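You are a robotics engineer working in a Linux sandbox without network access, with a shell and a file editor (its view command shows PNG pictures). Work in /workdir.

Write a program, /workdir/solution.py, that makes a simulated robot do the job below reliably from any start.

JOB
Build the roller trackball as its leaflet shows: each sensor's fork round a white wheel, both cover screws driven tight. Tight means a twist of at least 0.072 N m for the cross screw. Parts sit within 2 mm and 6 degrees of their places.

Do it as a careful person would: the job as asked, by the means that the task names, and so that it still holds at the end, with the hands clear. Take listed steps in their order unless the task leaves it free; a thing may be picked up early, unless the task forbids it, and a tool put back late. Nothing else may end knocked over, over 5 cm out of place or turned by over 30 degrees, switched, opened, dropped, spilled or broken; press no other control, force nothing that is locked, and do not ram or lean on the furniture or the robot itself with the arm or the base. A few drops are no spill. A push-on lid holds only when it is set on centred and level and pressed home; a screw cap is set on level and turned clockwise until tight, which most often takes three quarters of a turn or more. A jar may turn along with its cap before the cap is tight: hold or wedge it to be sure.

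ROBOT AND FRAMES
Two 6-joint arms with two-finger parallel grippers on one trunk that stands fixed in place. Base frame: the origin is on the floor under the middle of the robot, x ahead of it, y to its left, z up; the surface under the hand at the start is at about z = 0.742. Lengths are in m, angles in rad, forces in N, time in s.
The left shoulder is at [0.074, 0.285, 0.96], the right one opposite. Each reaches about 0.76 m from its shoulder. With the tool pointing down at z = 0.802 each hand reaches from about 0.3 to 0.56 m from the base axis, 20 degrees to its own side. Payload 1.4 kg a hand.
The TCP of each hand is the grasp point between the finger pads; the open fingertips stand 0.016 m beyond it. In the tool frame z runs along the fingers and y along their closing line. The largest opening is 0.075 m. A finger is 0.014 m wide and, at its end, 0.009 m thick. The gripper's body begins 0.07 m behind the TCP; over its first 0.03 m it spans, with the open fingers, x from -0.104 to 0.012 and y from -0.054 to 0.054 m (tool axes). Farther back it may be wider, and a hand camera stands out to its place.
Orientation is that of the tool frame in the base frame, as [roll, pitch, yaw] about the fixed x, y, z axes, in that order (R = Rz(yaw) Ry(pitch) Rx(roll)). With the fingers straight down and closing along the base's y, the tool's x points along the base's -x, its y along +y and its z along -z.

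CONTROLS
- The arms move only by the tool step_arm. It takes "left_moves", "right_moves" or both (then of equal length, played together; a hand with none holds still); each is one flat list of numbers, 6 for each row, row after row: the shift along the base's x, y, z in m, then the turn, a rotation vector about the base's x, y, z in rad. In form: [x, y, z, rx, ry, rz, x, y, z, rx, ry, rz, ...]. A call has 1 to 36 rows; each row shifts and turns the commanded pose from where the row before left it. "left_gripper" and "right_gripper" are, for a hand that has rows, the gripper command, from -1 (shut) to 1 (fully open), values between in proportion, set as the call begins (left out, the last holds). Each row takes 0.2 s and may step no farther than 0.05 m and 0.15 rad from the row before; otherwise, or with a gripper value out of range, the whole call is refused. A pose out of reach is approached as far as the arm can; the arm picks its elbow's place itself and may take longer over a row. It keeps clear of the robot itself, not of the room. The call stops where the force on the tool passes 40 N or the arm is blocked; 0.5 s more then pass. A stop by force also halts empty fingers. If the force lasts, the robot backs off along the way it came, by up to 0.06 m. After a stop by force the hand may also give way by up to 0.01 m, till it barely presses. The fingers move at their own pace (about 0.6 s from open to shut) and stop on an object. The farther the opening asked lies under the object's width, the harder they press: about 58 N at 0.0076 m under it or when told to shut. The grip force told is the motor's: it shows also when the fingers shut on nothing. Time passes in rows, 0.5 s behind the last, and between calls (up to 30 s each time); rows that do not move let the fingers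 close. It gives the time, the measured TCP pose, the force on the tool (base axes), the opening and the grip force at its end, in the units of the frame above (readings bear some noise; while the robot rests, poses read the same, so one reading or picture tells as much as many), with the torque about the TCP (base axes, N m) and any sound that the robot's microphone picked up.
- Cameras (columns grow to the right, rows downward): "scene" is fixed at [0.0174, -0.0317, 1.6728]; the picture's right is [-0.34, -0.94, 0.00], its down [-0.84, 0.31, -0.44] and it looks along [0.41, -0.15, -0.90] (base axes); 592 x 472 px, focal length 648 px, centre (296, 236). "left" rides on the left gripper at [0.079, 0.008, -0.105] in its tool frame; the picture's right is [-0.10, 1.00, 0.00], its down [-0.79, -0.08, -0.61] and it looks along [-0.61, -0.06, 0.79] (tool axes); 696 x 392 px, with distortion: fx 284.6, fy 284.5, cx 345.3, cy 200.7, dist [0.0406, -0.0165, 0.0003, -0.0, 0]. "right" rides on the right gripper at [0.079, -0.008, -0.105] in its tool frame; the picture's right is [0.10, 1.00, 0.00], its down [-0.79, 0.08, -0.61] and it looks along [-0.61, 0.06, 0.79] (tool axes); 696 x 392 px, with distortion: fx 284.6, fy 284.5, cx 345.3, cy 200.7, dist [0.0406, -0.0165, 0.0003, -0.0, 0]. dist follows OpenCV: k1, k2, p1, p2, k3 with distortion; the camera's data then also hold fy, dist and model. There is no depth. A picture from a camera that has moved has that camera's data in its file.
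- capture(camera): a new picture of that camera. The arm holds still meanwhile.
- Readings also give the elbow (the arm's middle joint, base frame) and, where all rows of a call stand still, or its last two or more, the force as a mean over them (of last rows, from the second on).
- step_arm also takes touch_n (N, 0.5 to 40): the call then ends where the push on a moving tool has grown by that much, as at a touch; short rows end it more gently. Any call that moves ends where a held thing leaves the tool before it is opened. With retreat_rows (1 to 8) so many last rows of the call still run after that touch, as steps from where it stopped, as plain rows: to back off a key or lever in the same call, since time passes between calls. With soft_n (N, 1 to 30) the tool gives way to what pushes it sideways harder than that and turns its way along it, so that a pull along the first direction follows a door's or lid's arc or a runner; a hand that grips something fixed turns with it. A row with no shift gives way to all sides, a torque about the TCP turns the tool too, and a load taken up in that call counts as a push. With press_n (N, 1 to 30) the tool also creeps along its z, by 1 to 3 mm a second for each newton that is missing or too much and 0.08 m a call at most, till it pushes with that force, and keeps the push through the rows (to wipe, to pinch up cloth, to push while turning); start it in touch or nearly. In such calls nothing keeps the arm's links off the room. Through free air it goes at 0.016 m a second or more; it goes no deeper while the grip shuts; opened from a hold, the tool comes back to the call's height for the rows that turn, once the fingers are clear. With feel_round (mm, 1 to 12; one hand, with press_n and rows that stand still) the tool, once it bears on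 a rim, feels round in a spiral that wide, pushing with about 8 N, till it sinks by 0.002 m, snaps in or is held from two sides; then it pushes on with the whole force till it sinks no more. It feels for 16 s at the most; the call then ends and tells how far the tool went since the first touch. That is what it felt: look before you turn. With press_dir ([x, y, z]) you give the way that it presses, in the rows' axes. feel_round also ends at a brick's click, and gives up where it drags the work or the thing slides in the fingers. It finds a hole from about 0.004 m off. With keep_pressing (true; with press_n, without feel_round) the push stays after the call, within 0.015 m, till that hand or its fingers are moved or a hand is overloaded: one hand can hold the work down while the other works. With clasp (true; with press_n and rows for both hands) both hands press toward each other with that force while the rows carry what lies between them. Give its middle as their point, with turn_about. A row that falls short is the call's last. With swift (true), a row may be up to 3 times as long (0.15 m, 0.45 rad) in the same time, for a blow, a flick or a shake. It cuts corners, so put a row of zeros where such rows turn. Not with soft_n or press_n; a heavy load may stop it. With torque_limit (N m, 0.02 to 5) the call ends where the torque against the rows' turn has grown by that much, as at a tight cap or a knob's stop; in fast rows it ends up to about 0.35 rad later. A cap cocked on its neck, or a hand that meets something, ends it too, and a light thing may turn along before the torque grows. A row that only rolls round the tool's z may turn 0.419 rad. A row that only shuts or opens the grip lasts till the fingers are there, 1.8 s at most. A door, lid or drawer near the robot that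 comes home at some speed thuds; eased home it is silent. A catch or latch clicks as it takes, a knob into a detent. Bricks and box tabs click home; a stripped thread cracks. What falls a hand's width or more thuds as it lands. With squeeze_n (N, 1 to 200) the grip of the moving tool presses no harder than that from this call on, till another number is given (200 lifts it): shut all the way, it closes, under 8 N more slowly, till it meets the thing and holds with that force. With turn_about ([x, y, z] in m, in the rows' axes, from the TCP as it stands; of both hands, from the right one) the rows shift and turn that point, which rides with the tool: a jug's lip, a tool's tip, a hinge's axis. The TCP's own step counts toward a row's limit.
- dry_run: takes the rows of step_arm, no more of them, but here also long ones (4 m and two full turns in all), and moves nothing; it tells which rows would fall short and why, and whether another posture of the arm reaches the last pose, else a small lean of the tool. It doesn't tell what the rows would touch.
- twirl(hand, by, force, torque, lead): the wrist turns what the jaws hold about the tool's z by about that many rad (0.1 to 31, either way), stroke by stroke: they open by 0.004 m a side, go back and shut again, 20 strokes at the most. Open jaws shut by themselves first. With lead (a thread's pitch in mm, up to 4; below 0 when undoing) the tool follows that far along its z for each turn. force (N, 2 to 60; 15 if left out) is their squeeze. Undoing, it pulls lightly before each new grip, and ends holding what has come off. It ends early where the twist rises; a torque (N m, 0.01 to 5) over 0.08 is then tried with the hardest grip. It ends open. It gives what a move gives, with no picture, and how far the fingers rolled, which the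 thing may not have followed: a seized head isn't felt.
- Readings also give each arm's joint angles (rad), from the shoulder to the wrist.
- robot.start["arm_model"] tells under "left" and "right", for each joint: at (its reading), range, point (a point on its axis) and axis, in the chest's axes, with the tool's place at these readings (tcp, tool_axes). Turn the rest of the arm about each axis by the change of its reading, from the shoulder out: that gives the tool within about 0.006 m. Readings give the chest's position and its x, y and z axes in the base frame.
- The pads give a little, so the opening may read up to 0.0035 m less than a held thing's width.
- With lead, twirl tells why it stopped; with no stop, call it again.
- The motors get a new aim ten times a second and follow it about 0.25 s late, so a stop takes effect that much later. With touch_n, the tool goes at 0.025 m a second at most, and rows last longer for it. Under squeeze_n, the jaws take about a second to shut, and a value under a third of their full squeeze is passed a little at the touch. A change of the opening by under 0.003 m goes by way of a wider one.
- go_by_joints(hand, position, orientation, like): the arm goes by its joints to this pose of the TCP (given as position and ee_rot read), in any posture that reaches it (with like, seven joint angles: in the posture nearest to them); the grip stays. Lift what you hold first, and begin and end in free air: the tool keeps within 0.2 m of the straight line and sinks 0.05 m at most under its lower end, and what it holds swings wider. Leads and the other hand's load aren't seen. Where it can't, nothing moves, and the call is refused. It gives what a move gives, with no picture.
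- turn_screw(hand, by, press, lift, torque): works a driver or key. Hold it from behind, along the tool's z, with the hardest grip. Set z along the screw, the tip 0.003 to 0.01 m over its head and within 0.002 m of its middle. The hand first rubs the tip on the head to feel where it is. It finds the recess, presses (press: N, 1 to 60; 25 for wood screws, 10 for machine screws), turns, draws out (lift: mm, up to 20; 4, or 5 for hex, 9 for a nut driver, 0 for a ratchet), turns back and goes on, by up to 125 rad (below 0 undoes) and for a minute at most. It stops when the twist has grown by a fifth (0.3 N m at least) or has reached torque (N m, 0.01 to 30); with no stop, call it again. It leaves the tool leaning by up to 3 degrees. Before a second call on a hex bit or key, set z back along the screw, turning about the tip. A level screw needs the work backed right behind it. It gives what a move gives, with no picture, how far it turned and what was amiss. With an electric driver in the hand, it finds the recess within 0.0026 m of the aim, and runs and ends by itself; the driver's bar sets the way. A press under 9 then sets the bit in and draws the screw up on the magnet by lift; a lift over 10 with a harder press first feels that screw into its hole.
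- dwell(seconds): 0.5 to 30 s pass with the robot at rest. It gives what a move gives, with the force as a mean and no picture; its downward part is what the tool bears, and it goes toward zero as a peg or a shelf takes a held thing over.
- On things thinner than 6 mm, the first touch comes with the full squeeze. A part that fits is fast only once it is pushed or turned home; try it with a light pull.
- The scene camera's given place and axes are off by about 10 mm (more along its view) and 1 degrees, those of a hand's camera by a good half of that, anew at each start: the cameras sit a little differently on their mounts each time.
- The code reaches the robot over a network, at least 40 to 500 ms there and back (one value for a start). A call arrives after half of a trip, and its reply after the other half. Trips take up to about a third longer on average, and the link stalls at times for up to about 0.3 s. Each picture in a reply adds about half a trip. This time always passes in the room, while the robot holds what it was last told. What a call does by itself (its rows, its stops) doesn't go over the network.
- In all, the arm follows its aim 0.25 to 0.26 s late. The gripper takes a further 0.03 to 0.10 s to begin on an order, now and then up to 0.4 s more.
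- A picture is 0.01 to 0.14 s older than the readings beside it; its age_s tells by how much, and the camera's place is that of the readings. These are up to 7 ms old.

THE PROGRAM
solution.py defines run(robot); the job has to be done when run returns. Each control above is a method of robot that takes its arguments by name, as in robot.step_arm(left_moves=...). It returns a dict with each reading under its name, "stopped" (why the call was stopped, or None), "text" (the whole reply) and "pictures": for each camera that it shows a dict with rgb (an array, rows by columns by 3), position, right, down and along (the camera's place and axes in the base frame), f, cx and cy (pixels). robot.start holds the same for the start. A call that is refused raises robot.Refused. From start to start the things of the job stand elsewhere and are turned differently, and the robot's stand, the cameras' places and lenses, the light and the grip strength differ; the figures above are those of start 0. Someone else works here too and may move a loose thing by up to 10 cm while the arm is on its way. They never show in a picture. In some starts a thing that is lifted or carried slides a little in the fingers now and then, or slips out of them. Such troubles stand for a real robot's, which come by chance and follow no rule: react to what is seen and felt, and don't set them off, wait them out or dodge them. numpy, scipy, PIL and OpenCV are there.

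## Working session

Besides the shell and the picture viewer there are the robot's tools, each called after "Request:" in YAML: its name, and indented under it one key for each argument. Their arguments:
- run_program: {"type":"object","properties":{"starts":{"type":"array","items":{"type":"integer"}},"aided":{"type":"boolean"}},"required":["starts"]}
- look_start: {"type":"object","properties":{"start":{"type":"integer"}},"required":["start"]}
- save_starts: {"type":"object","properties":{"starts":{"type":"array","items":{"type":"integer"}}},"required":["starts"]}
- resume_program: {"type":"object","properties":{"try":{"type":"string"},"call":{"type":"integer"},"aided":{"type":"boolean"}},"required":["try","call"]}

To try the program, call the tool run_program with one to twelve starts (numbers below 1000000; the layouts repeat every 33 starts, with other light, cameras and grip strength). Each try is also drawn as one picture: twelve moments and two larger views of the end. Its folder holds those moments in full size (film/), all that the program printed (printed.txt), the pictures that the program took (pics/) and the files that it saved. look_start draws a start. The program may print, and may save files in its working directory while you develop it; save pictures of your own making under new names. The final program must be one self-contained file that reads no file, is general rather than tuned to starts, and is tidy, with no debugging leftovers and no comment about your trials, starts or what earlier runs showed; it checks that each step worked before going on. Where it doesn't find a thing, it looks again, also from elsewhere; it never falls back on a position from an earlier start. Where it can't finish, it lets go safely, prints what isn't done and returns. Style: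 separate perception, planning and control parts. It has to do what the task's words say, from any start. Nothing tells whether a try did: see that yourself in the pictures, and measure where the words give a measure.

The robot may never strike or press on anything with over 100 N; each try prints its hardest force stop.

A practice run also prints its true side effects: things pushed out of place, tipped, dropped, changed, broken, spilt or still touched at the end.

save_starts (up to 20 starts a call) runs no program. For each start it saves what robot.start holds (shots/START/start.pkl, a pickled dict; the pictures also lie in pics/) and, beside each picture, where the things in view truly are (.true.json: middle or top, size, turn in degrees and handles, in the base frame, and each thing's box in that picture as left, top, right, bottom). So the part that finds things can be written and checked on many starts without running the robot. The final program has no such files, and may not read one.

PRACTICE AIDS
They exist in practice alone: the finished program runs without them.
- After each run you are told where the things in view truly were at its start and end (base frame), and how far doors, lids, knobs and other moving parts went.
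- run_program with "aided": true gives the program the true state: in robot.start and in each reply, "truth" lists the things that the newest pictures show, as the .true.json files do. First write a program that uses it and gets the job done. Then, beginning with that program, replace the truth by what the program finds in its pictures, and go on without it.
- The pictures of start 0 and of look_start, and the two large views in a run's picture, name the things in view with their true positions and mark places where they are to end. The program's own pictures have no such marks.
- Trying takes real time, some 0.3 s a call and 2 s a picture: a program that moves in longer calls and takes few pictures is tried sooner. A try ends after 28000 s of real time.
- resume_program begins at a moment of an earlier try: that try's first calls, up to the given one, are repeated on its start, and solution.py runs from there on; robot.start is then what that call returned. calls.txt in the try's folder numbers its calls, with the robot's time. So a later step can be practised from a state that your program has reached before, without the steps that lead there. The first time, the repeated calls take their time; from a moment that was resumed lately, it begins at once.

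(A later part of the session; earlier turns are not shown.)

```bash
cd /workdir && cat src/h_*.py
```

```text
# ======================================================================================
# Planning
# ======================================================================================

class Trouble(Exception):
    """A step cannot go on as planned."""


class Barred(Trouble):
    """A move has been given up before it began."""


def tool_down(x, y, z, yaw=0.0, pitch=0.0):
    """A tool's pose with the fingers down; a pitch (degrees) swings them away from the camera's side."""
    return flat(x, y, yaw * DEG, z) @ turn(y=np.pi - pitch * DEG)


def lattice(xs, ys, zs, spacing):
    """Points on the faces of a box, no farther apart than a spacing (all in mm), the face at its greatest z first."""
    axes = [np.linspace(high, low, int(abs(high - low) / spacing) + 2) for low, high in (zs, ys, xs)]
    points = np.array(list(itertools.product(*axes)))[:, ::-1]
    return points[((points == points.min(0)) | (points == points.max(0))).any(1)] * MM


@functools.lru_cache(maxsize=None)
def finger_skin(opening):
    """Points on the solid of the fingers, which is stepped and stouter than they look, at an opening in mm."""
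    steps = [((-7, 6.5), 9.4, (8, 16), 3.5), ((-35, 6), 9.4, (4, 8), 3.5), ((-35, 6), 9.4, (-12, -4), 8),
             ((-55, 6), 18.2, (-20, -12.5), 7), ((-92, 6), 24.4, (-56, -33), 13)]
    return np.vstack([lattice(xs, (way * opening / 2, way * (opening / 2 + thickness)), zs, spacing)
                      for xs, thickness, zs, spacing in steps for way in (1, -1)])


@functools.lru_cache(maxsize=None)
def body_skins(name):
    """Points on a hand's body, its wrist and its camera, in the tool's frame."""
    return [lattice((-104, 12), (-54, 54), (-100, -62), 25), lattice((-100, 45), (-60, 60), (-135, -100), 40),
            lattice((-84, -4), (-40, 40), (-200, -135), 42), lattice((-94, 6), (-50, 50), (-270, -200), 75),
            lattice((54, 104), np.array([-25, 25]) + (8 if name == "left" else -8), (-130, -80), 26)]


def hand_skin(name, opening):
    return np.vstack([finger_skin(opening), *body_skins(name)])


@functools.lru_cache(maxsize=None)
def hand_solid(name, opening):
    return Shape([(points / MM, "finger") for points in (finger_skin(opening), *body_skins(name))], 100)


class Grip:
    """A way to hold a thing: the tool's pose in its frame, and its width between the pads."""

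    def __init__(self, frame, width, opening, cost=0.0):
        self.frame, self.width, self.opening, self.cost = frame, width, opening, cost


def pinch(point, depth, yaw, pitch, tilt=0.0):
    """The tool's pose that pinches a point (mm), with the fingertips reaching a depth below it."""
    along = 15 - (depth - 5 * abs(np.sin(pitch * DEG))) / np.cos(pitch * DEG)
    return spot(*point, yaw) @ turn(x=tilt * DEG) @ turn(y=np.pi - pitch * DEG) @ spot(1, 0, -along)


@functools.lru_cache(maxsize=None)
def grips_of(shape):
    """The grips from above on each kind of part."""
    pitches, round_about = (-10, 0, 10, 20, 30, 40), range(0, 360, 15)
    if shape in (ENCODER, IDLER):
        grips = [(pinch((0, 0, 0), 4.5, yaw, pitch, tilt), 11.6, 7, abs(tilt) / 40)
                 for yaw in (0, 180) for pitch in pitches for tilt in (-24, -12, 0, 12, 24)]
    elif shape is SENSOR:
        grips = [(pinch((0, 0, 27.9 - reach / 2), reach / 2, yaw, pitch), 16 if yaw % 180 else 9.6, 7, (11 - reach) / 5)
                 for yaw in range(0, 360, 90) for pitch in (-30, -20, *pitches) for reach in (7.5, 11)]
    elif shape is BALL:
        grips = [(pinch((0, 0, 0), 8, yaw, pitch), 50.4, 12, 0) for yaw in round_about for pitch in pitches]
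    elif shape is COVER:
        grips = [(pinch((0, 0, 28.2), 3.0, yaw, pitch), 57.8, 10, 1 - np.cos(4 * yaw * DEG))
                 for yaw in round_about for pitch in pitches[:-1]]
    elif shape is SCREW:
        grips = [(pinch((0, 0, -2), 4, yaw, pitch), 9, 8, 0) for yaw in round_about for pitch in pitches]
    elif shape is DRIVER:
        grips = [(pinch((-18, 0, 0), 7, 0, pitch), 26.5, 16, 0) for pitch in (-22, -15, -8, 0)]
    else:
        grips = [(spot(0, 0, 0, side) @ pinch((53.15, along, 16), 6, yaw, pitch), 5.7, 8, abs(along) / 10)
                 for side in range(0, 360, 90) for along in (-8, 0, 8) for yaw in (90, 270) for pitch in pitches[:-1]]
        grips += [(pinch((*hole, 34.5), 5.5, yaw, pitch), 14, 10, 1) for hole in SCREW_HOLES for yaw in (45, 225) for pitch in pitches[:-1]]
    return [Grip(frame, width * MM, (width + margin) * MM, cost) for frame, width, margin, cost in grips
            if shape.gap(apply(frame, finger_skin(round(width + 2))), 2 * MM).min() > 0.6 * MM]


# Held aslant like this, the screwdriver points at the wrist, which then stays in place while it turns the screwdriver.
DRIVING_GRIP = Grip(spot(-50, 0, 0) @ turn(y=np.pi / 2) @ turn(z=np.pi / 2) @ turn(y=-14.2 * DEG) @ spot(2, 0, 0), 30 * MM, 52 * MM)


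def symmetries_of(shape):
    """The turns of a part that make no difference to how it sits."""
    spins = [turn(x=tilt * DEG) for tilt in (-24, -12, 0, 12, 24)]
    if shape in (ENCODER, IDLER):
        return spins + [turn(z=np.pi) @ spin for spin in spins if shape is IDLER]
    return [turn(z=yaw * DEG) for yaw in range(0, 360, {BALL: 15, SCREW: 15, COVER: 180}.get(shape, 360))]


class Planner:
    """Judges poses by reach and clearance, and chooses grips and ways."""

    ROOM = 14 * MM
    HOVER = 35 * MM
    SCREW_REACH = 0.385
    PLACES = list(itertools.product(np.arange(0.26, 0.47, 0.025), np.arange(-0.36, 0.15, 0.025)))

    def __init__(self, world, survey):
        self.world, self.survey = world, survey
        self.barred = []

    def clearance(self, points, skipped=None, added=()):
        """For each set of points, the least distance from the table, the things on it and the wall."""
        cloud = points.reshape(-1, 3)
        heights = self.survey.heights[CHART.cells(cloud)]
        gaps = np.minimum((cloud[:, 2] - TABLE - heights) * np.where(heights > 0.04, 0.35, 1), np.minimum(cloud[:, 1] - self.survey.wall, self.ROOM))
        low = np.flatnonzero(cloud[:, 2] < TABLE + 0.09)
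        for thing in [*self.world.present(), *added]:
            if not isinstance(thing.root(), Hand) and skipped not in (thing, thing.root()):
                gaps[low] = np.minimum(gaps[low], thing.shape.gap(apply(inverse(thing.where()), cloud[low]), self.ROOM))
        return gaps.reshape(points.shape[:-1]).min(-1)

    def distance_from(self, hand, points):
        """For each set of points, how far it keeps from a hand and what that holds, beyond a margin."""
        bodies = [(hand_solid(hand.name, round(hand.opening / MM)), hand.where())]
        bodies += [(thing.shape, thing.where()) for thing in self.world.present() if thing.carrier is hand]
        gaps = np.min([shape.gap(apply(inverse(frame), points.reshape(-1, 3)), 2 * self.ROOM) for shape, frame in bodies], 0)
        return gaps.reshape(points.shape[:-1]).min(-1) - self.ROOM

    def reach_cost(self, hand, joints):
        """Grows toward the joints' limits, the robot's own stand and postures found barred; infinite beyond reach."""
        read = hand.read_of(joints)
        leeway, costs = hand.chain.leeway(read), np.full(joints.shape[:-1], np.inf)
        within = leeway > 0.06
        points = apply(hand.chain.tool_at(read[within]), np.vstack([finger_skin(75)[::40], np.vstack(body_skins(hand.name))[::2]]))
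        stand = np.maximum(points[..., 0] - 0.162, points[..., 2] - 0.858).min(-1)
        costs[within] = (np.maximum(0.3 - leeway[within], 0) / 0.15) ** 2 \
            + np.where(stand > 0.006, (np.maximum(0.033 - stand, 0) / 0.014) ** 2, np.inf)
        for posture in [posture for owner, posture in self.barred if owner is hand]:
            costs += 8 * np.exp(-(np.abs(joints - posture).max(-1) / 0.25) ** 2)
        return costs

    def ease(self, hand, tools, lift=HOVER):
        """The cost of reaching each of some tool poses from a height above it."""
        joints = hand.chain.solve(tools)
        costs = self.reach_cost(hand, joints)
        within = np.isfinite(costs)
        costs[within] = np.maximum(costs[within], self.reach_cost(hand, hand.chain.solve(shift(z=lift) @ tools[within])))
        return costs + (1 + tools[..., 2, 2]) * 8 + 0.15 * joints[..., 5] ** 2

    def room_cost(self, hand, tool, grip, thing, added=()):
        """The cost of the narrow places round a hand that takes or leaves a thing."""
        cloud = np.vstack([finger_skin(round(grip.width / MM)), hand_skin(hand.name, round(grip.opening / MM))])
        room = self.clearance(apply(tool, cloud), thing, added)
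        return (max(6 * MM - room, 0) / (2 * MM)) ** 2 if room > (-3 if thing.carrier is hand else 0.5) * MM else np.inf

    def takings(self, thing, hands=HANDS):
        """The (cost, hand, grip) by which a thing can be taken, or the grip that holds it now."""
        if isinstance(thing.carrier, Hand):
            return [(0.0, thing.carrier, Grip(inverse(thing.frame), thing.grip.width, thing.grip.opening))]
        grips = grips_of(thing.shape)
        tools = thing.where() @ np.array([grip.frame for grip in grips])
        found = [(cost + grip.cost + self.room_cost(hand, tool, grip, thing), hand, grip)
                 for hand in (self.world.hands[name] for name in hands)
                 for cost, tool, grip in zip(self.ease(hand, tools), tools, grips) if cost < 12]
        return [taking for taking in found if np.isfinite(taking[0])]

    def transfer(self, thing, seats, extra=0.0, lift=HOVER, hands=HANDS):
        """The best (cost, hand, grip, seat's index) for bringing a thing to one of some seats."""
        seats = np.array(seats)
        options = [(cost, hand, grip, index) for taking, hand, grip in self.takings(thing, hands)
                   for index, cost in enumerate(taking + extra + self.ease(hand, seats @ grip.frame, lift)) if cost < np.inf]
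        best = (np.inf, None, None, None)
        for cost, hand, grip, index in sorted(options, key=lambda option: option[0])[:400]:
            if cost < best[0] - 0.3:
                cost += self.room_cost(hand, seats[index] @ grip.frame, grip, thing)
                best = min(best, (cost, hand, grip, index), key=lambda option: option[0])
        return best

    def free_poses(self, thing, places, yaws, margin, lying=np.eye(4)):
        """The poses, of some places and yaws, at which a thing that lies in some way has bare table under and round it."""
        free = self.survey.bare & (self.survey.heights == 0)
        for other in self.world.present():
            if other.carrier is None and other is not thing:
                free &= ~footprint(other)
        corners = apply(lying, thing.shape.corners)
        low, high = corners.min(0) - margin, corners.max(0) + margin
        base = np.array([(x, y, 0) for x in np.linspace(low[0], high[0], 17) for y in np.linspace(low[1], high[1], 17)])
        poses = np.array([flat(*place, yaw) for place in places for yaw in yaws])
        return poses[free[CHART.cells(apply(poses, base))].all(1)] @ lying

    def relay(self, thing, seat):
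        """Where to stand a part down so that it can be taken anew by a grip that suits its seat."""
        poses = self.free_poses(thing, self.PLACES, np.arange(0, 360, 30) * DEG, 20 * MM)
        onward = np.full(len(poses), np.inf)
        for hand, grip in itertools.product(self.world.hands.values(), grips_of(thing.shape)):
            cost = grip.cost + self.ease(hand, (seat @ grip.frame)[None])[0]
            if cost < 6 and len(poses):
                cost += self.room_cost(hand, seat @ grip.frame, grip, thing)
                onward = np.minimum(onward, cost + self.ease(hand, poses @ grip.frame))
        if not np.isfinite(onward).any():
            raise Trouble(f"no place to regrip the {thing.name}")
        return poses, onward + np.linalg.norm(poses[:, :2, 3] - thing.where()[:2, 3], axis=1) * 2

    def fitting_costs(self, thing, seat, fitted, moves):
        """The cost of bringing a part to its seat among fitted ones, for each of some moves of the housing."""
        costs = np.full(len(moves), np.inf)
        takings = sorted(self.takings(thing), key=lambda taking: taking[0])
        for name in HANDS:
            hand, options = self.world.hands[name], []
            for cost, _, grip in [taking for taking in takings if taking[1] is hand][:16]:
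                for symmetry in symmetries_of(thing.shape):
                    tool = seat @ symmetry @ grip.frame
                    options.append((cost + self.room_cost(hand, tool, grip, thing, fitted), tool))
            for cost, tool in sorted(options, key=lambda option: option[0])[:30]:
                open_to_gain = cost < costs
                costs[open_to_gain] = np.minimum(costs[open_to_gain], cost + self.ease(hand, moves[open_to_gain] @ tool))
        return costs

    def stations(self, housing, groups):
        """Poses for the housing, its own first, and what the job costs at each; groups are (parts, seats)."""
        here = housing.where()
        places = [here[:2, 3], *itertools.product(np.arange(0.27, 0.42, 0.02), np.arange(-0.26, 0.0, 0.02))]
        poses = self.free_poses(housing, places, yaw_of(here) + np.arange(0, 360, 15) * DEG, 5 * MM)
        poses = np.array([here] + [here @ turn(z=k * np.pi / 2) for k in (1, 2, 3)] + list(poses[::1 + len(poses) // 400]))
        costs = (np.maximum(self.screw_reach(poses) - self.SCREW_REACH, 0) / 0.016) ** 2 + (np.maximum(0.31 - poses[:, 0, 3], 0) / 0.022) ** 2
        fitted, moves = [], poses @ inverse(here)
        for parts, seats in groups:
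            fitted += [Thing("fitted", parts[0].shape, seat, housing) for seat in seats]
            table = [[np.minimum(self.fitting_costs(part, here @ seat, [other for other in fitted if other.frame is not seat], moves),
                                 8 if part.shape is SENSOR else 50) for seat in seats] for part in parts]
            costs += np.min([sum(row[index] for row, index in zip(table, order))
                             for order in itertools.permutations(range(len(seats)), len(parts))], 0)
        return poses, costs

    def screw_reach(self, poses):
        """How far the farther screw is from the right arm's base, for poses of the housing."""
        holes = apply(poses, np.c_[SCREW_HOLES, (0, 0)] * MM)
        return np.linalg.norm((holes - self.world.hands["right"].chain.base)[..., :2], axis=-1).max(-1)

    def vantage(self, place):
        """The hand, and its pose, for a close look at a place."""
        sights = [(x, z, yaw, pitch) for x in (0, 35, 70) for z in (60, 95, 130) for yaw in range(0, 360, 30)
                  for pitch in (-10, 10, 30)]
        tools = np.array([tool_down(*place, yaw, pitch) @ spot(-x, 0, -z) for x, z, yaw, pitch in sights])
        options = [(cost + z / 25 + x / 70 + 0.5 * (hand.name == "left"), hand, tool) for hand in self.world.hands.values()
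                   for cost, tool, (x, z, _, _) in zip(self.ease(hand, tools, 0), tools, sights) if cost < np.inf]
        for _, hand, tool in sorted(options, key=lambda option: option[0]):
            if self.clearance(apply(tool, hand_skin(hand.name, 75))) > 0.9 * self.ROOM:
                return hand, tool
        raise Trouble("a place is out of sight")

    def side_views(self, thing, tip, drop):
        """Poses, the best first, from which the free hand sees the tip of a held thing and the housing under it."""
        holder, hand, housing = thing.carrier, self.world.other(thing.carrier), self.world.things["housing"]
        target = apply(holder.where(), tip)
        marks = apply(thing.where(), thing.shape.points)
        marks = marks[np.linalg.norm(marks - target, axis=1) < 0.06]
        marks = marks[::1 + len(marks) // 60]
        eyes = np.array([target + rotation((0, 0, bearing * DEG)) @ rotation((0, -rise * DEG, 0)) @ [distance, 0, 0]
                         for bearing in range(0, 360, 20) for rise in (27, 36, 46, 56) for distance in (0.16, 0.19, 0.225, 0.27)])
        across = np.linalg.norm(np.cross(unit(eyes - target), unit(apply(holder.where(), holder.mount[:3, 3]) - target)), axis=1)
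        clear = np.array([np.mean(holder.shape().cast(eye, unit(points - eye))[0] > np.linalg.norm(points - eye, axis=1))
                          for points in [apply(inverse(holder.where()), marks)] for eye in apply(inverse(holder.where()), eyes)])
        blur = np.linalg.norm(eyes - target, axis=1) / 0.04 / np.maximum(across * clear, 0.01)
        turns = np.array([(turn(z=yaw * DEG) @ turn(x=tilt * DEG) @ tool_down(0, 0, 0, 0, pitch) @ hand.mount)[:3, :3]
                          for yaw in range(0, 360, 20) for pitch in (-15, 5, 25) for tilt in (-25, 0, 25)])
        aims = np.einsum("tij,ei->etj", turns, unit(target - eyes))
        eye, way = np.nonzero((aims[..., 2] > 0.72) & (blur[:, None] < 25))
        cameras = np.tile(np.eye(4), (len(eye), 1, 1))
        cameras[:, :3, :3], cameras[:, :3, 3] = turns[way], eyes[eye]
        tools, view = cameras @ inverse(hand.mount), View(hand, hand.first_picture)
        costs = blur[eye] + self.reach_cost(hand, hand.chain.solve(tools))
        for points, weight in ((marks, 20), (apply(housing.where(), housing.shape.points[::40]), 6)):
            costs += weight * (1 - view.takes_in((points - eyes[eye, None]) @ turns[way]).mean(1))
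        wrists = apply(tools, hand.chain.wrist[None])[:, 0]
        apart = wrists - apply(holder.where(), holder.chain.wrist)
        costs += (np.maximum(0.22 - np.linalg.norm(apart[:, :2], axis=1), 0) / 0.02) ** 2
        costs[apart[:, 1] / hand.chain.base[1] < 0.25] = np.inf
        for index in np.argsort(costs)[:min(1500, np.sum(costs < 35))]:
            cloud = apply(tools[index], hand_skin(hand.name, 75))
            if costs[index] < np.inf and self.clearance(cloud) > 0.9 * self.ROOM \
                    and self.distance_from(holder, np.vstack([cloud, cloud + drop * UP])) > 0.9 * self.ROOM:
                costs[np.linalg.norm(wrists - wrists[index], axis=1) < 0.03] = np.inf
                yield tools[index]

    def lifted(self, hand, joints, height):
        """Joint angles that raise the tool, drawing it in toward the shoulder where the reach needs it."""
        tool = hand.chain.tool_at(joints)
        inward = unit((hand.chain.base - tool[:3, 3]) * [1, 1, 0])
        ways = [(1, 0), (1, 0.4), (1, 0.8), (1, 1.4), (0.5, 0.7), (0.5, 1.4), (0.2, 0.6), (0, 0)]
        tries = hand.chain.solve(np.array([pose(height * (up * UP + share * inward)) @ tool for up, share in ways]))
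        return tries[(np.minimum(self.reach_cost(hand, tries), 50) + [0, 0.5, 1, 1.5, 4, 5, 8, 12]
                      + 100 * (hand.chain.leeway(hand.read_of(tries)) < 0)).argmin()]

    def driving(self, hand, tip, place):
        """The tool's pose, at the start of half a turn, that has a held driver's tip at a place and the wrist over it."""
        outward, axis = unit((place - hand.chain.base) * [1, 1, 0]), unit(tip - hand.chain.wrist)
        upright = tool_down(0, 0, 0, np.arctan2(outward[1], outward[0]) / DEG + 90) \
            @ turn(*np.cross(axis, UP) / np.sinc(np.arccos(axis[2]) / np.pi))
        tools = np.array([pose(place) @ turn(*np.cross(outward, UP) * lean * DEG) @ upright @ pose(-tip) for lean in np.arange(0, 4, 0.5)])
        leeway = hand.chain.leeway(hand.read_of(hand.chain.solve(tools)))
        return tools[np.minimum(leeway, 0.09).argmax()]

    def ways(self, hand, goal):
        """Lists of joint angles to pass through, the best first, from where a hand is to a goal and clear of everything."""
        if hand.chain.leeway(hand.read_of(goal)) < -0.02:
            return []
        start, opening = hand.joints(), round(hand.opening / MM)
        cloud = [hand_skin(hand.name, opening)[::2]]
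        cloud += [apply(thing.frame, thing.shape.points[::1 + len(thing.shape.points) // 150])
                  for thing in self.world.present() if thing.carrier is hand]
        home = hand.chain.solve(pose(hand.chain.base) @ turn(z=(start[0] + goal[0]) / 2) @ tool_down(0.29, 0, 0.93))
        home[5] = (start[5] + goal[5]) / 2
        found = []
        for height, detour in itertools.chain(itertools.product((0, 0.03, 0.06, 0.1), [[]]), [(0.04, [home])]):
            stations = [start, self.lifted(hand, start, height), *detour, self.lifted(hand, goal, height), goal] \
                if height else [start, goal]
            path = np.vstack([np.linspace(a, b, 3 + int(np.abs(b - a).max() / 0.06)) for a, b in zip(stations, stations[1:])])
            swept = apply(hand.chain.tool_at(path), np.vstack(cloud))
            room = np.minimum(self.clearance(swept), self.distance_from(self.world.other(hand), swept))
            allowed = min(room[0], room[-1], self.ROOM)
            if room.min() > min(allowed, 2 * MM) - MM:
                found.append((20 * height + len(detour) + np.maximum(allowed - room, 0).max() / (2 * MM)
                              + 3 * np.isinf(self.reach_cost(hand, path[2:-1])).any(), stations[1:]))
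        return [stations for _, stations in sorted(found, key=lambda way: way[0])]
```

```bash
cd /workdir && cat src/i_*.py
```

```text
# ======================================================================================
# Control
# ======================================================================================

def eased(count):
    """Shares of a way, from just after its start to its end, that begin and end gently."""
    return (1 - np.cos(np.pi * np.arange(1, count + 1) / count)) / 2


class Arm:
    """Moves one soft arm: it leads each joint by its friction, and learns that friction as it goes."""

    STIFFNESS = np.array([80, 80, 80, 10, 10, 10])
    BANDS = np.array([9.5, 26.5, 16.5, 15.5, 14, 13.8]) * 1e-3
    CENTRES = np.array([0, -4, -2.5, -2, 0, 0]) * 1e-3
    SCATTER = np.array([2.0, 3.0, 3.5, 3.0, 2.0, 2.0]) * 1e-3
    WEIGHTS = {HOUSING: 6.9, COVER: 1.5, DRIVER: 1.0}

    def __init__(self, robot, world, name):
        self.robot, self.world, self.name = robot, world, name
        self.hand, self.chain = world.hands[name], world.hands[name].chain
        self.command = self.chain.tool_at(self.hand.read)
        self.adrift = False
        self.friction = np.c_[self.CENTRES, self.BANDS]
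        self.friction_spread = np.array([np.diag([3e-3, 0.2 * band]) ** 2 for band in self.BANDS])

    def call(self, control, **arguments):
        """Runs one of the robot's controls and takes in its readings."""
        try:
            reply = getattr(self.robot, control)(**arguments)
        except self.robot.Refused as refusal:
            raise Trouble(str(refusal)) from None
        for hand in self.world.hands.values():
            hand.note(reply)
        return reply

    def held(self):
        return next((thing for thing in self.world.things.values() if thing.carrier is self.hand), None)

    def let_drift(self):
        """Notes that the robot has moved the commanded pose by itself."""
        self.command, self.adrift = self.chain.tool_at(self.hand.read), True

    def send(self, commands, **options):
        """Commands a row of joint readings, as steps of the tool; the robot takes these to four decimals."""
        rows = []
        for goal in self.chain.tool_at(np.clip(commands, *self.chain.limits.T)):
            gap = gap_between(self.command, goal)
            for left in range(int(max(np.linalg.norm(gap[:3]) / 0.049, np.linalg.norm(gap[3:]) / 0.147)) + 1, 0, -1):
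                rows.append((gap_between(self.command, goal) / left).round(4))
                self.command = moved_by(self.command, rows[-1])
        for first in range(0, len(rows), 36):
            reply = self.call("step_arm", **{self.name + "_moves": np.concatenate(rows[first:first + 36]).tolist()}, **options)
            reason = reply["stopped"] or next((f"{key}: {reply[key]}" for key in reply if "out of reach" in key), None)
            if reason:
                self.let_drift()
                raise Trouble(reason)

    def lead(self, path):
        """For a path of true joint angles: the commands, and at its end the readings, ways of moving and slack command."""
        at, reads = self.hand.read, self.hand.read_of(np.array(path))
        ways, commands = np.zeros(6), []
        for read, load, (centre, band) in zip(reads, self.bearing(reads), self.friction.T + self.loaded(reads)):
            moving = np.abs(read - at) > 4e-4
            ways, at = np.where(moving, np.sign(read - at), ways), np.where(moving, read, at)
            commands.append(at + centre + load + ways * band)
        return commands, at, ways, at + centre

    def pressing(self, force, joints, point=np.zeros(3)):
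        """The lead that makes a point of the tool press down with a force, at one set of joint angles or many."""
        tools, points, axes = self.chain.forward(joints)
        return -force * np.cross(axes, apply(tools, point[None]) - points)[..., 2] / self.STIFFNESS

    def follow(self, path, push=0.0, opening=None):
        """Takes the joints along a path of true angles, pushes down at its end, and leaves them slack."""
        commands, at, ways, slack = self.lead(path)
        load = self.bearing(at)
        if push:
            commands += [commands[-1] + share * (self.pressing(push, at) - load) for share in (0.5, 1)]
        self.send(commands + [commands[-1]] * 2 + [slack if push else slack + load], **self.jaws(opening))
        if not push and not self.adrift:
            self.learn(ways, at - self.hand.read)

    def bearing(self, reads):
        """The lead that each joint needs to bear the weight of the held thing."""
        thing = self.held()
        return self.pressing(-self.WEIGHTS.get(thing.shape, 0), reads, thing.frame[:3, 3]) if thing else np.zeros_like(reads)

    def loaded(self, reads):
        """How the arm's weight shifts and widens the friction of the shoulder and the elbow."""
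        tools, points, axes = self.chain.forward(reads)
        masses = np.stack([points[:, 2], points[:, 3], tools[:, :3] @ [-0.03, 0, -0.1, 1]], 1)
        loads = np.zeros((len(reads), 1, 6))
        for joint, usual in ((1, 0.8), (2, 0.4)):
            loads[:, 0, joint] = np.abs(np.cross(axes[:, joint, None], masses - points[:, joint, None])[..., 2] @ [1, 0.8, 1]) - usual
        return loads * [[-6e-3], [26e-3]]

    def learn(self, ways, lags):
        for joint in np.flatnonzero(ways):
            slope = np.array([1, ways[joint]])
            spread = self.friction_spread[joint] + np.diag([1.0e-3, 0.5e-3]) ** 2
            gain = spread @ slope / (slope @ spread @ slope + self.SCATTER[joint] ** 2)
            self.friction[joint] += gain * np.clip(lags[joint], -8e-3, 8e-3)
            self.friction_spread[joint] = spread - np.outer(gain, slope @ spread)
        usual, leeway = np.c_[self.CENTRES, self.BANDS], np.c_[2 * self.SCATTER, 0.4 * self.BANDS]
        self.friction = np.clip(self.friction, usual - leeway, usual + leeway)

    def jaws(self, opening):
        return {} if opening is None else {self.name + "_gripper": float(np.clip(opening / 0.0375 - 1, -1, 1))}

    def set_jaws(self, opening, **options):
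        self.send([self.chain.solve(self.command)] * 2, **self.jaws(opening), **options)

    def grasp(self, grip):
        """Shuts the jaws; they open again unless they meet the width of the grip."""
        self.set_jaws(0, squeeze_n=200)
        if -4.5 * MM < self.hand.opening - grip.width < 2 * MM:
            return True
        self.set_jaws(grip.opening)
        return False

    def course(self, stations):
        """A path by the joints through some stations."""
        stations = np.array([self.hand.joints(), *stations])
        places = self.chain.tool_at(stations)[:, :3, 3]
        rows = np.maximum(np.linalg.norm(np.diff(places, axis=0), axis=1) / 0.026,
                          np.abs(np.diff(stations, axis=0)).max(1) / 0.085) + 0.1
        marks = np.r_[0, np.cumsum(rows)]
        shares = eased(int(marks[-1]) + 3) * marks[-1]
        return list(np.array([np.interp(shares, marks, column) for column in stations.T]).T)

    def outline(self, path, count):
        """A few long rows that stand for a path in a dry run."""
        commands = np.clip(self.lead(path)[0], *self.chain.limits.T)
        tools = [self.command, *self.chain.tool_at(commands[np.unique(np.linspace(0, len(path) - 1, count).astype(int))])]
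        return [gap_between(start, end) for start, end in zip(tools, tools[1:])]

    def line(self, goals, pace, start=None):
        """Joint angles along straight lines through some poses of the tool."""
        poses = [self.hand.where() if start is None else start]
        for goal in goals:
            gap = gap_between(poses[-1], goal)
            count = int(max(np.linalg.norm(gap[:3]) / pace, np.linalg.norm(gap[3:]) / (8 * pace))) + 2
            poses += [moved_by(poses[-1], gap * share) for share in eased(count)]
        path = self.chain.solve(np.array(poses[1:]))
        if self.chain.leeway(self.hand.read_of(path)).min() < -0.02:
            raise Barred(f"the {self.name} hand cannot reach that far")
        return list(path)

    def slide(self, *goals, pace=6 * MM, push=0.0):
        self.follow(self.line(goals, pace), push)

    def rise(self, height, pace=6 * MM):
        self.slide(shift(z=height) @ self.hand.where(), pace=pace)

    def resync(self):
        """Makes the commanded pose known again; the hand has to be in free air."""
        tool = self.chain.tool_at(self.hand.read)
        self.call("go_by_joints", hand=self.name, position=tool[:3, 3].tolist(),
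                  orientation=Rotation.from_matrix(tool[:3, :3]).as_euler("xyz").tolist())
        self.command, self.adrift = tool, False
        self.set_jaws(None)

    def misfit(self, goal, point, size):
        """The weighted error at a point of the tool, and how each joint changes it."""
        tool, weights = self.hand.where(), np.array([1, 1, 1, 0.6 * size, 0.6 * size, size])
        slopes = adjoint(pose(-tool[:3, :3] @ point)) @ self.chain.jacobian(self.hand.joints())
        return weights * gap_between(tool @ pose(point), goal @ pose(point)), weights[:, None] * slopes

    def trim(self, goal, point, size, tolerance, landing=False):
        """Works off a small error with as few joints as will do; for a landing the shoulder is left to finish it."""
        for patience in np.linspace(1, 2.4, 10):
            error, slopes = self.misfit(goal, point, size)
            if landing:
                along = np.outer(unit(slopes[:, 1]), unit(slopes[:, 1]))
                error, slopes = error - along @ error, slopes - 0.75 * along @ slopes
            if np.linalg.norm(error) < tolerance * patience:
                return
            steps = [np.linalg.lstsq(slopes * used, error, rcond=1e-3)[0]
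                     for used in itertools.product((0, 1), (0,) if landing else (0, 1), *[(0, 1)] * 4) if any(used)]
            scatter = (0.6 * self.SCATTER * np.linalg.norm(slopes, axis=0)) ** 2
            step = min(steps, key=lambda step: np.sum((error - slopes @ step) ** 2) + scatter @ (np.abs(step) > 1e-9)
                       + (8 * MM) ** 2 * step @ step)
            self.follow([self.hand.joints() + step])

    def poised(self, goal, height):
        """The pose from which the shoulder alone brings the tool down by a height to a goal."""
        joints = self.chain.solve(goal)
        joints[1] += height / self.chain.jacobian(joints)[2, 1]
        return self.chain.tool_at(joints)

    def dip(self, goal, point):
        """Joint angles by which the shoulder alone takes a point of the tool to its height at a goal."""
        error, slopes = self.misfit(goal, point, 0)
        return [self.hand.joints() + np.eye(6)[1] * share * error[2] / slopes[2, 1] for share in (*eased(5), 1)]

    def land(self, goal, point, depth, push):
        """Lowers the tool by the shoulder alone to the height of a goal, then straight on by a depth."""
        path = self.dip(goal, point)
        rim = self.chain.tool_at(path[-1])
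        self.follow(path + self.line([shift(z=-depth) @ rim], 1.5 * MM, rim), push)

    def orbit(self, point, angles, pitch=0.0):
        """Joint angles that turn the tool about the line from its wrist to a point, and lower it as along a thread."""
        start, axis = self.hand.where() @ pose(point), unit(point - self.chain.wrist)
        return self.chain.solve(np.array([shift(z=-pitch * angle / (2 * np.pi)) @ start @ turn(*angle * axis) @ pose(-point)
                                          for angle in angles]))

    def half_turn(self, point, force, pitch):
        """The commands that press a point of the tool down (three rows), then take the tool half a turn round it."""
        path = self.orbit(point, np.r_[0, 0, np.linspace(0, np.pi, 25)], pitch) + [0, 1e-3, 0, 0, 0, 0]
        return self.lead(path)[0] + self.pressing(force, path, point) * np.r_[0.5, np.ones(len(path) - 1)][:, None]

    def view(self):
        return View(self.hand, Picture(self.robot.capture(camera=self.name)["pictures"][self.name], self.hand.gain))
```

```bash
cd /workdir && cat src/j_*.py
```

```text
def spiral(attempt, spacing):
    """Where to aim, beside the believed place, after some attempts that have missed."""
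    return spacing * np.sqrt(attempt) * np.array([np.cos(2.4 * attempt), np.sin(2.4 * attempt), 0])


def is_seated(part, frame):
    """Whether a pose in the housing's frame is, near enough, that of a part's seat."""
    return np.linalg.norm(apply(frame, part.shape.corners) - apply(part.seat, part.shape.corners), axis=1).max() < 3 * MM


class Missing(Trouble):
    """A thing is not where it was believed to be."""

    def __init__(self, thing):
        super().__init__(f"the {thing.name} is not where it was expected")
        thing.lost = True


class Handler:
    """The skills that the steps of the job are made of: looking, taking, fitting and laying down."""

    OUTLOOKS = dict(right=[(0.25, -0.34, 0.97, 0, -14), (0.33, -0.34, 0.97, 0, 0), (0.41, -0.34, 0.97, 0, 17),
                           (0.41, -0.13, 0.97, 0, 17), (0.33, -0.13, 0.96, 0, 0), (0.25, -0.13, 0.97, 0, -14)],
                    left=[(0.25, 0.12, 0.97, 0, -14), (0.33, 0.12, 0.96, 0, 0), (0.41, 0.12, 0.97, 0, 17)])
    PARKS = dict(left=tool_down(0.25, 0.42, 0.98, 20), right=tool_down(0.26, -0.34, 0.98))
    MEETING = flat(0.40, 0.07, 60 * DEG, 0.9) @ turn(y=25 * DEG) @ turn(x=-20 * DEG)
    RUN_UPS = dict(left=0.06, right=0.1)
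    OFFERED = np.array([4 * MM, 4 * MM, 4 * MM, 1 * DEG, 1.5 * DEG, 1.5 * DEG])
    IN_JAWS = np.array([0.6 * MM, 0.15 * MM, 0.6 * MM, 0.4 * DEG, 0.6 * DEG, 0.4 * DEG])
    SLIPPED = np.array([3 * MM, 0.3 * MM, 3 * MM, 1 * DEG, 5 * DEG, 1 * DEG])
    COCKED = np.array([0.6 * MM, 0.3 * MM, 0.6 * MM, 10 * DEG, 4 * DEG, 0.4 * DEG])
    IN_SEAT = np.array([1.2 * MM, 1.2 * MM, 1.0 * MM, 1.5 * DEG, 1.5 * DEG, 2 * DEG])

    def __init__(self, robot):
        self.robot, self.world = robot, World(robot.start)
        self.things = self.world.things
        self.survey = Survey(self.world)
        self.planner = Planner(self.world, self.survey)
        self.arms = {name: Arm(robot, self.world, name) for name in HANDS}
        self.surveys = 0

    def allowed(self, *moves):
        """Whether the robot, which keeps clear of itself, would let some arms follow their paths one after the other."""
        rows = [(arm, row) for arm, path in moves for row in arm.outline(path, 24 // len(moves))]
        plan = {arm.name + "_moves": np.concatenate([row * (mover is arm) for mover, row in rows]).tolist() for arm, _ in moves}
        return "fall short" not in self.robot.dry_run(**plan)["text"]

    def travel(self, arm, goal, opening=None, drop=0.0):
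        """Takes a hand to a pose by a clear way, provided that it could drop by some height from there."""
        joints = arm.chain.solve(goal)
        descent = list(arm.chain.solve(np.array([shift(z=-share * drop) @ goal for share in (0.5, 1)]))) if drop else []
        for stations in self.planner.ways(arm.hand, joints):
            path = arm.course(stations)
            if self.allowed((arm, path + descent)):
                return arm.follow(path, opening=opening)
        self.planner.barred.append((arm.hand, joints))
        raise Barred(f"no clear way for the {arm.name} hand")

    def regain(self, arm):
        """After a trouble: notes whether the hand has lost its load, and brings it into free air."""
        thing = arm.held()
        if thing and arm.hand.opening < 0.55 * thing.grip.width:
            thing.hand_over(None)
            thing.lost = True
        if arm.adrift or arm.hand.where()[2, 3] < TABLE + 0.07:
            arm.follow(arm.course([self.planner.lifted(arm.hand, arm.hand.joints(), 0.05)]))
        if arm.adrift:
            arm.resync()

    def park(self, arm):
        if np.linalg.norm(gap_between(arm.hand.where(), self.PARKS[arm.name])[:3]) > 0.04:
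            self.travel(arm, self.PARKS[arm.name], None if arm.held() else 0.075)

    def use(self, hand):
        """The arm of a hand, once the other arm is out of its way."""
        self.park(self.arms[self.world.other(hand).name])
        return self.arms[hand.name]

    def look_around(self):
        """Surveys the table with both hand cameras, from other places each time."""
        views, (aside, swivel) = [], [(0, 0), (0.04, 20), (0.02, -20)][self.surveys % 3]
        self.surveys += 1
        for name, outlooks in self.OUTLOOKS.items():
            arm = self.use(self.world.hands[name])
            for x, y, z, yaw, pitch in outlooks:
                goal = arm.chain.tool_at(arm.hand.true_of(arm.chain.solve(tool_down(x, y + aside, z, yaw + swivel, pitch))))
                with contextlib.suppress(Barred):
                    self.travel(arm, goal, None if arm.held() else 0.075)
                    views.append(arm.view())
        self.survey.take_in(views)

    def look(self, arm, wanted=None):
        """Takes a picture and learns from the large things that it shows, and last from a wanted thing on the table."""
        view = arm.view()
        self.world.age(view)
        for thing in self.survey.landmarks():
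            if thing is not wanted and not thing.lost and view.shows(apply(thing.where(), thing.shape.points)).mean() > 0.45:
                self.world.observe(view, thing, least=0.53)
        if wanted:
            self.world.observe(view, wanted, least=0.4, plenty=200)
        return view

    def locate(self, arm, thing, insist=True):
        """Looks at a thing that lies on the table or on another thing; a glinting screw is placed by what bears it."""
        view = self.look(arm, thing.root())
        if thing.root() not in view.seen and insist:
            raise Missing(thing.root())
        if thing.carrier and thing.shape is not SCREW and not self.world.inspect(view, thing, self.IN_SEAT) and insist:
            raise Missing(thing)

    def check_held(self, view, thing, fresh=False):
        """Measures how a thing sits in the jaws, and returns whether it shows; once that is known, only a clear slip counts."""
        pivot, believed = inverse(thing.frame) @ spot(0, 0, 11), inverse(view.camera()) @ thing.where()
        firm, loose = (adjoint(pivot) @ np.diag(spread ** 2) @ adjoint(pivot).T
                       for spread in (self.IN_JAWS, self.COCKED if thing.shape is SCREW else self.SLIPPED))
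        if thing.shape is SCREW:
            fit = max((self.world.match(view, thing, loose, believed @ pivot @ turn(x=sideways * DEG, y=forward * DEG) @ inverse(pivot))
                       for sideways in (0, -6, 6, -12, 12, -18, 18) for forward in (0, -10, 10)), key=lambda fit: fit.count)
        else:
            near, far = self.world.match(view, thing, firm), self.world.match(view, thing, loose)
            fit = far if far.count > 1.35 * near.count and far.share > 0.5 else near
        fit = fit if fit.share > 0.3 else Fit(believed)
        step = step_of(inverse(believed) @ fit.frame)
        if fresh or step @ fit.information @ step > 80:
            # A single camera tells poorly how far away a small thing is.
            depth = np.r_[unit(inverse(fit.frame)[:3, 3]) * 2 * MM, 0, 0, 0]
            thing.correct(step)
            self.world.enrol(thing, np.linalg.inv(np.linalg.inv(loose) + fit.information / 4) + np.outer(depth, depth))
        return fit.share > 0

    def take(self, hand, thing, grip, lift=Planner.HOVER):
        """Picks a thing up, and checks that it is in the hand."""
        if thing.carrier is hand:
            return
        arm, carrier = self.use(hand), thing.carrier
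        if carrier is None:
            self.world.loosen(thing, [1 * MM, 1 * MM, 0, 0, 0, 0.5 * DEG])
        self.travel(arm, shift(z=Planner.HOVER) @ thing.where() @ grip.frame, grip.opening, Planner.HOVER + 3 * MM)
        self.locate(arm, thing)
        arm.slide(shift(z=14 * MM) @ thing.where() @ grip.frame, thing.where() @ grip.frame)
        self.locate(arm, thing, insist=False)
        arm.trim(thing.where() @ grip.frame, np.array([0, 0, 11 * MM]), 20 * MM, 0.35 * MM if thing.shape is SCREW else 0.6 * MM)
        if not arm.grasp(grip):
            arm.rise(Planner.HOVER)
            grip.cost += 2
            raise Missing(thing)
        if carrier:
            self.world.loosen(thing.root(), [1 * MM, 1 * MM, 0, 0, 0, 0.5 * DEG])
        start = hand.where()
        thing.hold(hand, grip, thing.where())
        self.world.enrol(thing, self.IN_JAWS)
        arm.slide(shift(z=8 * MM) @ start, shift(z=lift) @ start)
        if thing.shape is not SCREW and not self.check_held(arm.view(), thing, fresh=True):
            arm.slide(shift(z=6 * MM) @ start, start, pace=3 * MM)
            self.release(arm, thing, carrier)
            grip.cost += 4
            raise Trouble(f"the {thing.name} did not sit in the hand as expected")

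    def release(self, arm, thing, carrier):
        """Opens the jaws and lifts the hand off a thing."""
        arm.set_jaws(thing.grip.opening)
        if carrier is None:
            thing.frame, thing.carrier = levelled(thing.where(), LYING_DRIVER if thing.shape is DRIVER else np.eye(4)), None
            self.world.set_down(thing, 2 * MM)
        else:
            thing.hand_over(carrier)
        arm.slide(shift(z=14 * MM) @ arm.hand.where(), shift(z=Planner.HOVER) @ arm.hand.where())

    def lay_down(self, thing, place, lift=Planner.HOVER):
        """Sets a held thing down on the table, and looks where it has come to lie."""
        arm = self.use(thing.carrier)
        self.travel(arm, shift(z=lift) @ place @ inverse(thing.frame), drop=lift + 3 * MM)
        self.check_held(self.look(arm), thing)
        goal = place @ inverse(thing.frame)
        arm.slide(shift(z=4 * MM) @ goal)
        arm.slide(shift(z=-1 * MM) @ goal, pace=1.5 * MM, push=1.0)
        self.release(arm, thing, None)
        self.locate(arm, thing)

    def watchers(self, arm, tip, drop):
        """An arm that holds a thing over the housing, and the other arm if that can be brought to watch from the side."""
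        helper = self.arms[self.world.other(arm.hand).name]
        descent = arm.line([shift(z=-drop - 0.01) @ arm.hand.where()], 0.02)
        for tool in itertools.islice(self.planner.side_views(arm.held(), tip, drop), 8):
            for stations in self.planner.ways(helper.hand, helper.chain.solve(tool))[:2]:
                path = helper.course(stations)
                if self.allowed((helper, path), (arm, descent)):
                    helper.follow(path, opening=0.075)
                    return [arm, helper]
        return [arm]

    def watch_housing(self, arms):
        """Pictures of the housing from some arms; one of them has to show it."""
        housing = self.things["housing"]
        views = [self.look(arm, housing) for arm in arms]
        if not any(housing in view.seen for view in views):
            raise Missing(housing)
        return views

    def align(self, arms, fresh):
        """Measures where the thing that the first of some arms holds is over the housing."""
        thing, (own, *others) = arms[0].held(), self.watch_housing(arms)
        if fresh or thing.shape is not SCREW:
            self.check_held(own, thing, fresh)
        for view in others:
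            self.world.cross_check(view, thing)

    def check_seats(self, arms, parts):
        """Looks whether some parts sit in their seats."""
        views = self.watch_housing(arms)
        for part in parts:
            looks = [(self.world.match(view, part, self.IN_SEAT / 2), self.world.match(view, part, self.IN_SEAT * 3), view) for view in views]
            near, far, view = max(looks, key=lambda look: look[1].count)
            frame = inverse(part.carrier.where()) @ view.camera() @ far.frame
            if far.count > 1.35 * near.count and far.share > 0.5 and not is_seated(part, frame):
                part.frame, part.seat = frame, None
                raise Trouble(f"the {part.name} is not in its seat")
            if max(look[0].share for look in looks) < 0.33 and part.shape is not SCREW:
                raise Missing(part)

    def pass_over(self, thing, grip):
        """Hands a thing from one hand to the other in the air."""
        giver = self.use(thing.carrier)
        taker = self.arms[self.world.other(giver.hand).name]
        self.travel(giver, self.MEETING @ inverse(thing.frame))
        self.check_held(giver.view(), thing)
        offered = Thing(thing.name, thing.shape, thing.where())
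        self.world.enrol(offered, self.OFFERED)

        def approach(distance):
            return offered.where() @ grip.frame @ shift(z=-distance)

        self.travel(taker, approach(self.RUN_UPS[taker.name]), grip.opening)
        for distance in (0.45 * self.RUN_UPS[taker.name], 0, None):
            view = taker.view()
            self.world.age(view)
            if not self.world.observe(view, offered, least=0.35):
                taker.slide(approach(self.RUN_UPS[taker.name]))
                raise Trouble(f"the {taker.name} hand does not see the {thing.name} where it is offered")
            if distance is not None:
                taker.slide(approach(distance + 8 * MM), approach(distance))
        taker.trim(approach(0), np.zeros(3), 60 * MM, 1 * MM)
        if not taker.grasp(grip):
            taker.slide(approach(self.RUN_UPS[taker.name]))
            raise Trouble(f"the jaws did not close on the {thing.name} as expected")
        giver.set_jaws(thing.grip.opening)
        thing.hold(taker.hand, grip, offered.where())
        giver.slide(giver.hand.where() @ shift(z=-self.RUN_UPS[giver.name]))
        self.park(giver)
        self.check_held(taker.view(), thing, fresh=True)


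class Fitting:
    """Lowers a held part into its seat in the housing."""

    # For each kind of part: the heights over its seat at which it meets the rim and from which it comes.
    ENTRIES = {ENCODER: (3.2, 30), IDLER: (3.2, 30), SENSOR: (10.4, 35), BALL: (1.5, 45), COVER: (3.2, 55), SCREW: (10.8, 40)}

    def __init__(self, handler, part, seat):
        self.handler, self.part, self.seat, self.housing = handler, part, seat, handler.things["housing"]
        self.arm = handler.use(part.carrier)
        self.rim, self.hover = np.array(self.ENTRIES[part.shape]) * MM

    def goal(self, height, aside=(0, 0, 0)):
        """The tool's pose with the part at a height over its seat, and aside of it in the seat's axes."""
        return shift(z=height) @ self.housing.where() @ self.seat @ pose(aside) @ inverse(self.part.frame)

    def tip(self):
        return apply(self.part.frame, [0, 0, self.part.shape.corners[:, 2].min()])

    def height(self):
        return (inverse(self.housing.where() @ self.seat) @ self.part.where())[2, 3]

    def run(self):
        handler, arm, part = self.handler, self.arm, self.part
        handler.travel(arm, self.goal(self.hover), drop=self.hover + 8 * MM)
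        arms = handler.watchers(arm, self.tip(), self.hover)
        for attempt in range(7):
            if self.enter(arms, spiral(attempt, 0.55 * MM)) and self.push_home():
                handler.release(arm, part, self.housing)
                part.frame = part.seat = self.seat
                return handler.check_seats(arms, [part])
            arm.rise(self.hover - self.height())
        raise Trouble(f"the {part.name} does not go into its seat")

    def enter(self, arms, aside):
        """Brings the part down past the rim of its seat; returns whether it went in."""
        arm, rim, depth = self.arm, self.rim, min(self.rim + 0.5 * MM, 4.5 * MM)
        size = np.ptp(self.part.shape.corners, axis=0)[:2].max() / 2
        aside = aside + [0, -0.4 * MM * (self.part.shape is SENSOR), 0]
        self.handler.align(arms, fresh=True)
        arm.slide(self.goal(rim + 8 * MM), arm.poised(self.goal(rim, aside), 3.5 * MM))
        self.handler.align(arms, fresh=False)
        arm.trim(self.goal(rim, aside), self.tip(), size, 0.35 * MM, landing=True)
        arm.land(self.goal(rim, aside), self.tip(), depth, push=1.0 if depth > rim else 0.0)
        self.handler.world.loosen(self.housing, [0.7 * MM, 0.7 * MM, 0, 0, 0, 0.5 * DEG])
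        return self.height() < max(rim - 0.45 * depth, 2.3 * MM)

    def push_home(self):
        """Presses the part down; a sensor leans on the back of its socket, to get past the low wall at the front."""
        arm = self.arm
        for lean in (2.5 * MM, 3.5 * MM, 4.5 * MM) if self.part.shape is SENSOR else (0,):
            if lean:
                arm.slide(self.goal(6.5 * MM + lean / 3, (0, lean, 0)), pace=2 * MM)
            back = lean / 2 * (self.housing.where() @ self.seat)[:3, 1]
            arm.slide(pose(back - (self.height() + 1 * MM) * UP) @ arm.hand.where(), pace=2 * MM, push=4.0)
            if self.height() < max(0.25 * self.rim, 2 * MM):
                return True
        return False


class Screwing:
    """Drives one screw with the held screwdriver, half a turn at a stroke, until the wrist's roll lags behind its command."""

    RECESS, PITCH, PRESS = 2.8 * MM, 0.8 * MM, 7.0
    FREE_LAG, TIGHT_LAG = 0.024, 0.02
    SEATED = 48.1 * MM

    def __init__(self, handler, screw):
        self.handler, self.screw, self.driver = handler, screw, handler.things["screwdriver"]
        self.arm = handler.use(self.driver.carrier)
        self.misses, self.engaged, self.lags, self.stalls = 0, True, [], 0

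    def tip(self):
        return apply(self.driver.frame, DRIVER_TIP)

    def offset(self):
        """Where the tip is, from the bottom of the screw's recess."""
        return apply(self.driver.where(), DRIVER_TIP) - self.screw.where()[:3, 3] + self.RECESS * UP

    def goal(self, height):
        """The tool's pose at the start of a stroke, with the tip at a height over the screw's head."""
        place = self.screw.where()[:3, 3] + spiral(self.misses, 0.9 * MM) + height * UP
        return self.handler.planner.driving(self.arm.hand, self.tip(), place)

    def run(self):
        for _ in range(6):
            self.aim()
            tight = self.drive()
            self.arm.rise(0.02)
            if tight:
                return
        raise Trouble(f"the {self.screw.name} does not come tight")

    def aim(self):
        """Brings the tip over the screw's head, with both hand cameras."""
        arm, handler, self.misses = self.arm, self.handler, 0
        handler.travel(arm, self.goal(0.02), drop=0.035)
        arms = handler.watchers(arm, self.tip(), 0.02)
        handler.align(arms, fresh=True)
        arm.slide(arm.poised(self.goal(0), 4 * MM))
        handler.align(arms, fresh=False)
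        handler.use(arm.hand)

    def drive(self):
        """Makes strokes for as long as the aim holds; returns whether the screw came tight."""
        for _ in range(24):
            self.arm.trim(self.goal(-0.5 * MM), self.tip(), 0.02, 0.6 * MM, landing=True)
            if self.stroke():
                return True
            self.go_back()
            held = self.driver.frame
            self.handler.check_held(self.arm.view(), self.driver)
            if self.misses > 4 or np.linalg.norm(self.tip() - apply(held, DRIVER_TIP)) > 1 * MM:
                break
        return False

    def stroke(self):
        """Sets the bit in and turns it; returns whether the screw came tight."""
        arm, screw = self.arm, self.screw
        arm.send(arm.lead(arm.dip(self.goal(-self.RECESS - 0.5 * MM), self.tip()))[0])
        commands = arm.half_turn(self.tip(), self.PRESS, self.PITCH)
        arm.send(commands[:3])
        start, done, lag = self.offset(), 3, 0.0
        usual = max(np.median(self.lags[:24] or 0), self.FREE_LAG)

        def on_head():
            offset = self.offset()
            return offset[2] > -2.2 * MM and np.linalg.norm(start[:2]) < 3.5 * MM and np.linalg.norm((offset - start)[:2]) < 8 * MM

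        while done < len(commands) and lag < usual + self.TIGHT_LAG and on_head():
            rows = commands[done:done + (4 if lag < usual + self.TIGHT_LAG / 3 else 1)]
            arm.send([*rows, rows[-1]])
            done, lag = done + len(rows), rows[-1][5] - arm.hand.read[5]
            if len(rows) > 1 and screw.frame[2, 3] > self.SEATED + 2 * MM:
                self.lags.append(lag)
        depth, self.engaged = self.offset()[2], on_head() and self.offset()[2] < 1.2 * MM
        if on_head():
            sunk = (depth - self.RECESS * (not self.engaged) - self.PITCH / 2) / 2
            screw.frame = shift(z=max(sunk, self.SEATED - 1.5 * MM - screw.frame[2, 3])) @ screw.frame
        self.misses += not self.engaged
        self.stalls = self.stalls + 1 if self.engaged and lag >= usual + self.TIGHT_LAG else 0
        arm.follow([arm.hand.joints()])
        return self.stalls > 2 * (screw.frame[2, 3] > self.SEATED + 2 * MM)

    def go_back(self):
        """Draws the bit out and turns it back."""
        arm = self.arm
        if self.engaged:
            arm.follow(arm.dip(self.goal(4 * MM), self.tip()))
        else:
            arm.rise(self.RECESS + 6 * MM - self.offset()[2])
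        angle = arm.chain.solve(self.goal(0))[5] - arm.hand.joints()[5]
        path = list(arm.orbit(self.tip(), np.linspace(0, angle, int(abs(angle) / 0.14) + 2)))
        if not self.engaged:
            path += arm.line([arm.poised(self.goal(0), 4 * MM)], 6 * MM, arm.chain.tool_at(path[-1]))
        arm.follow(path)
```

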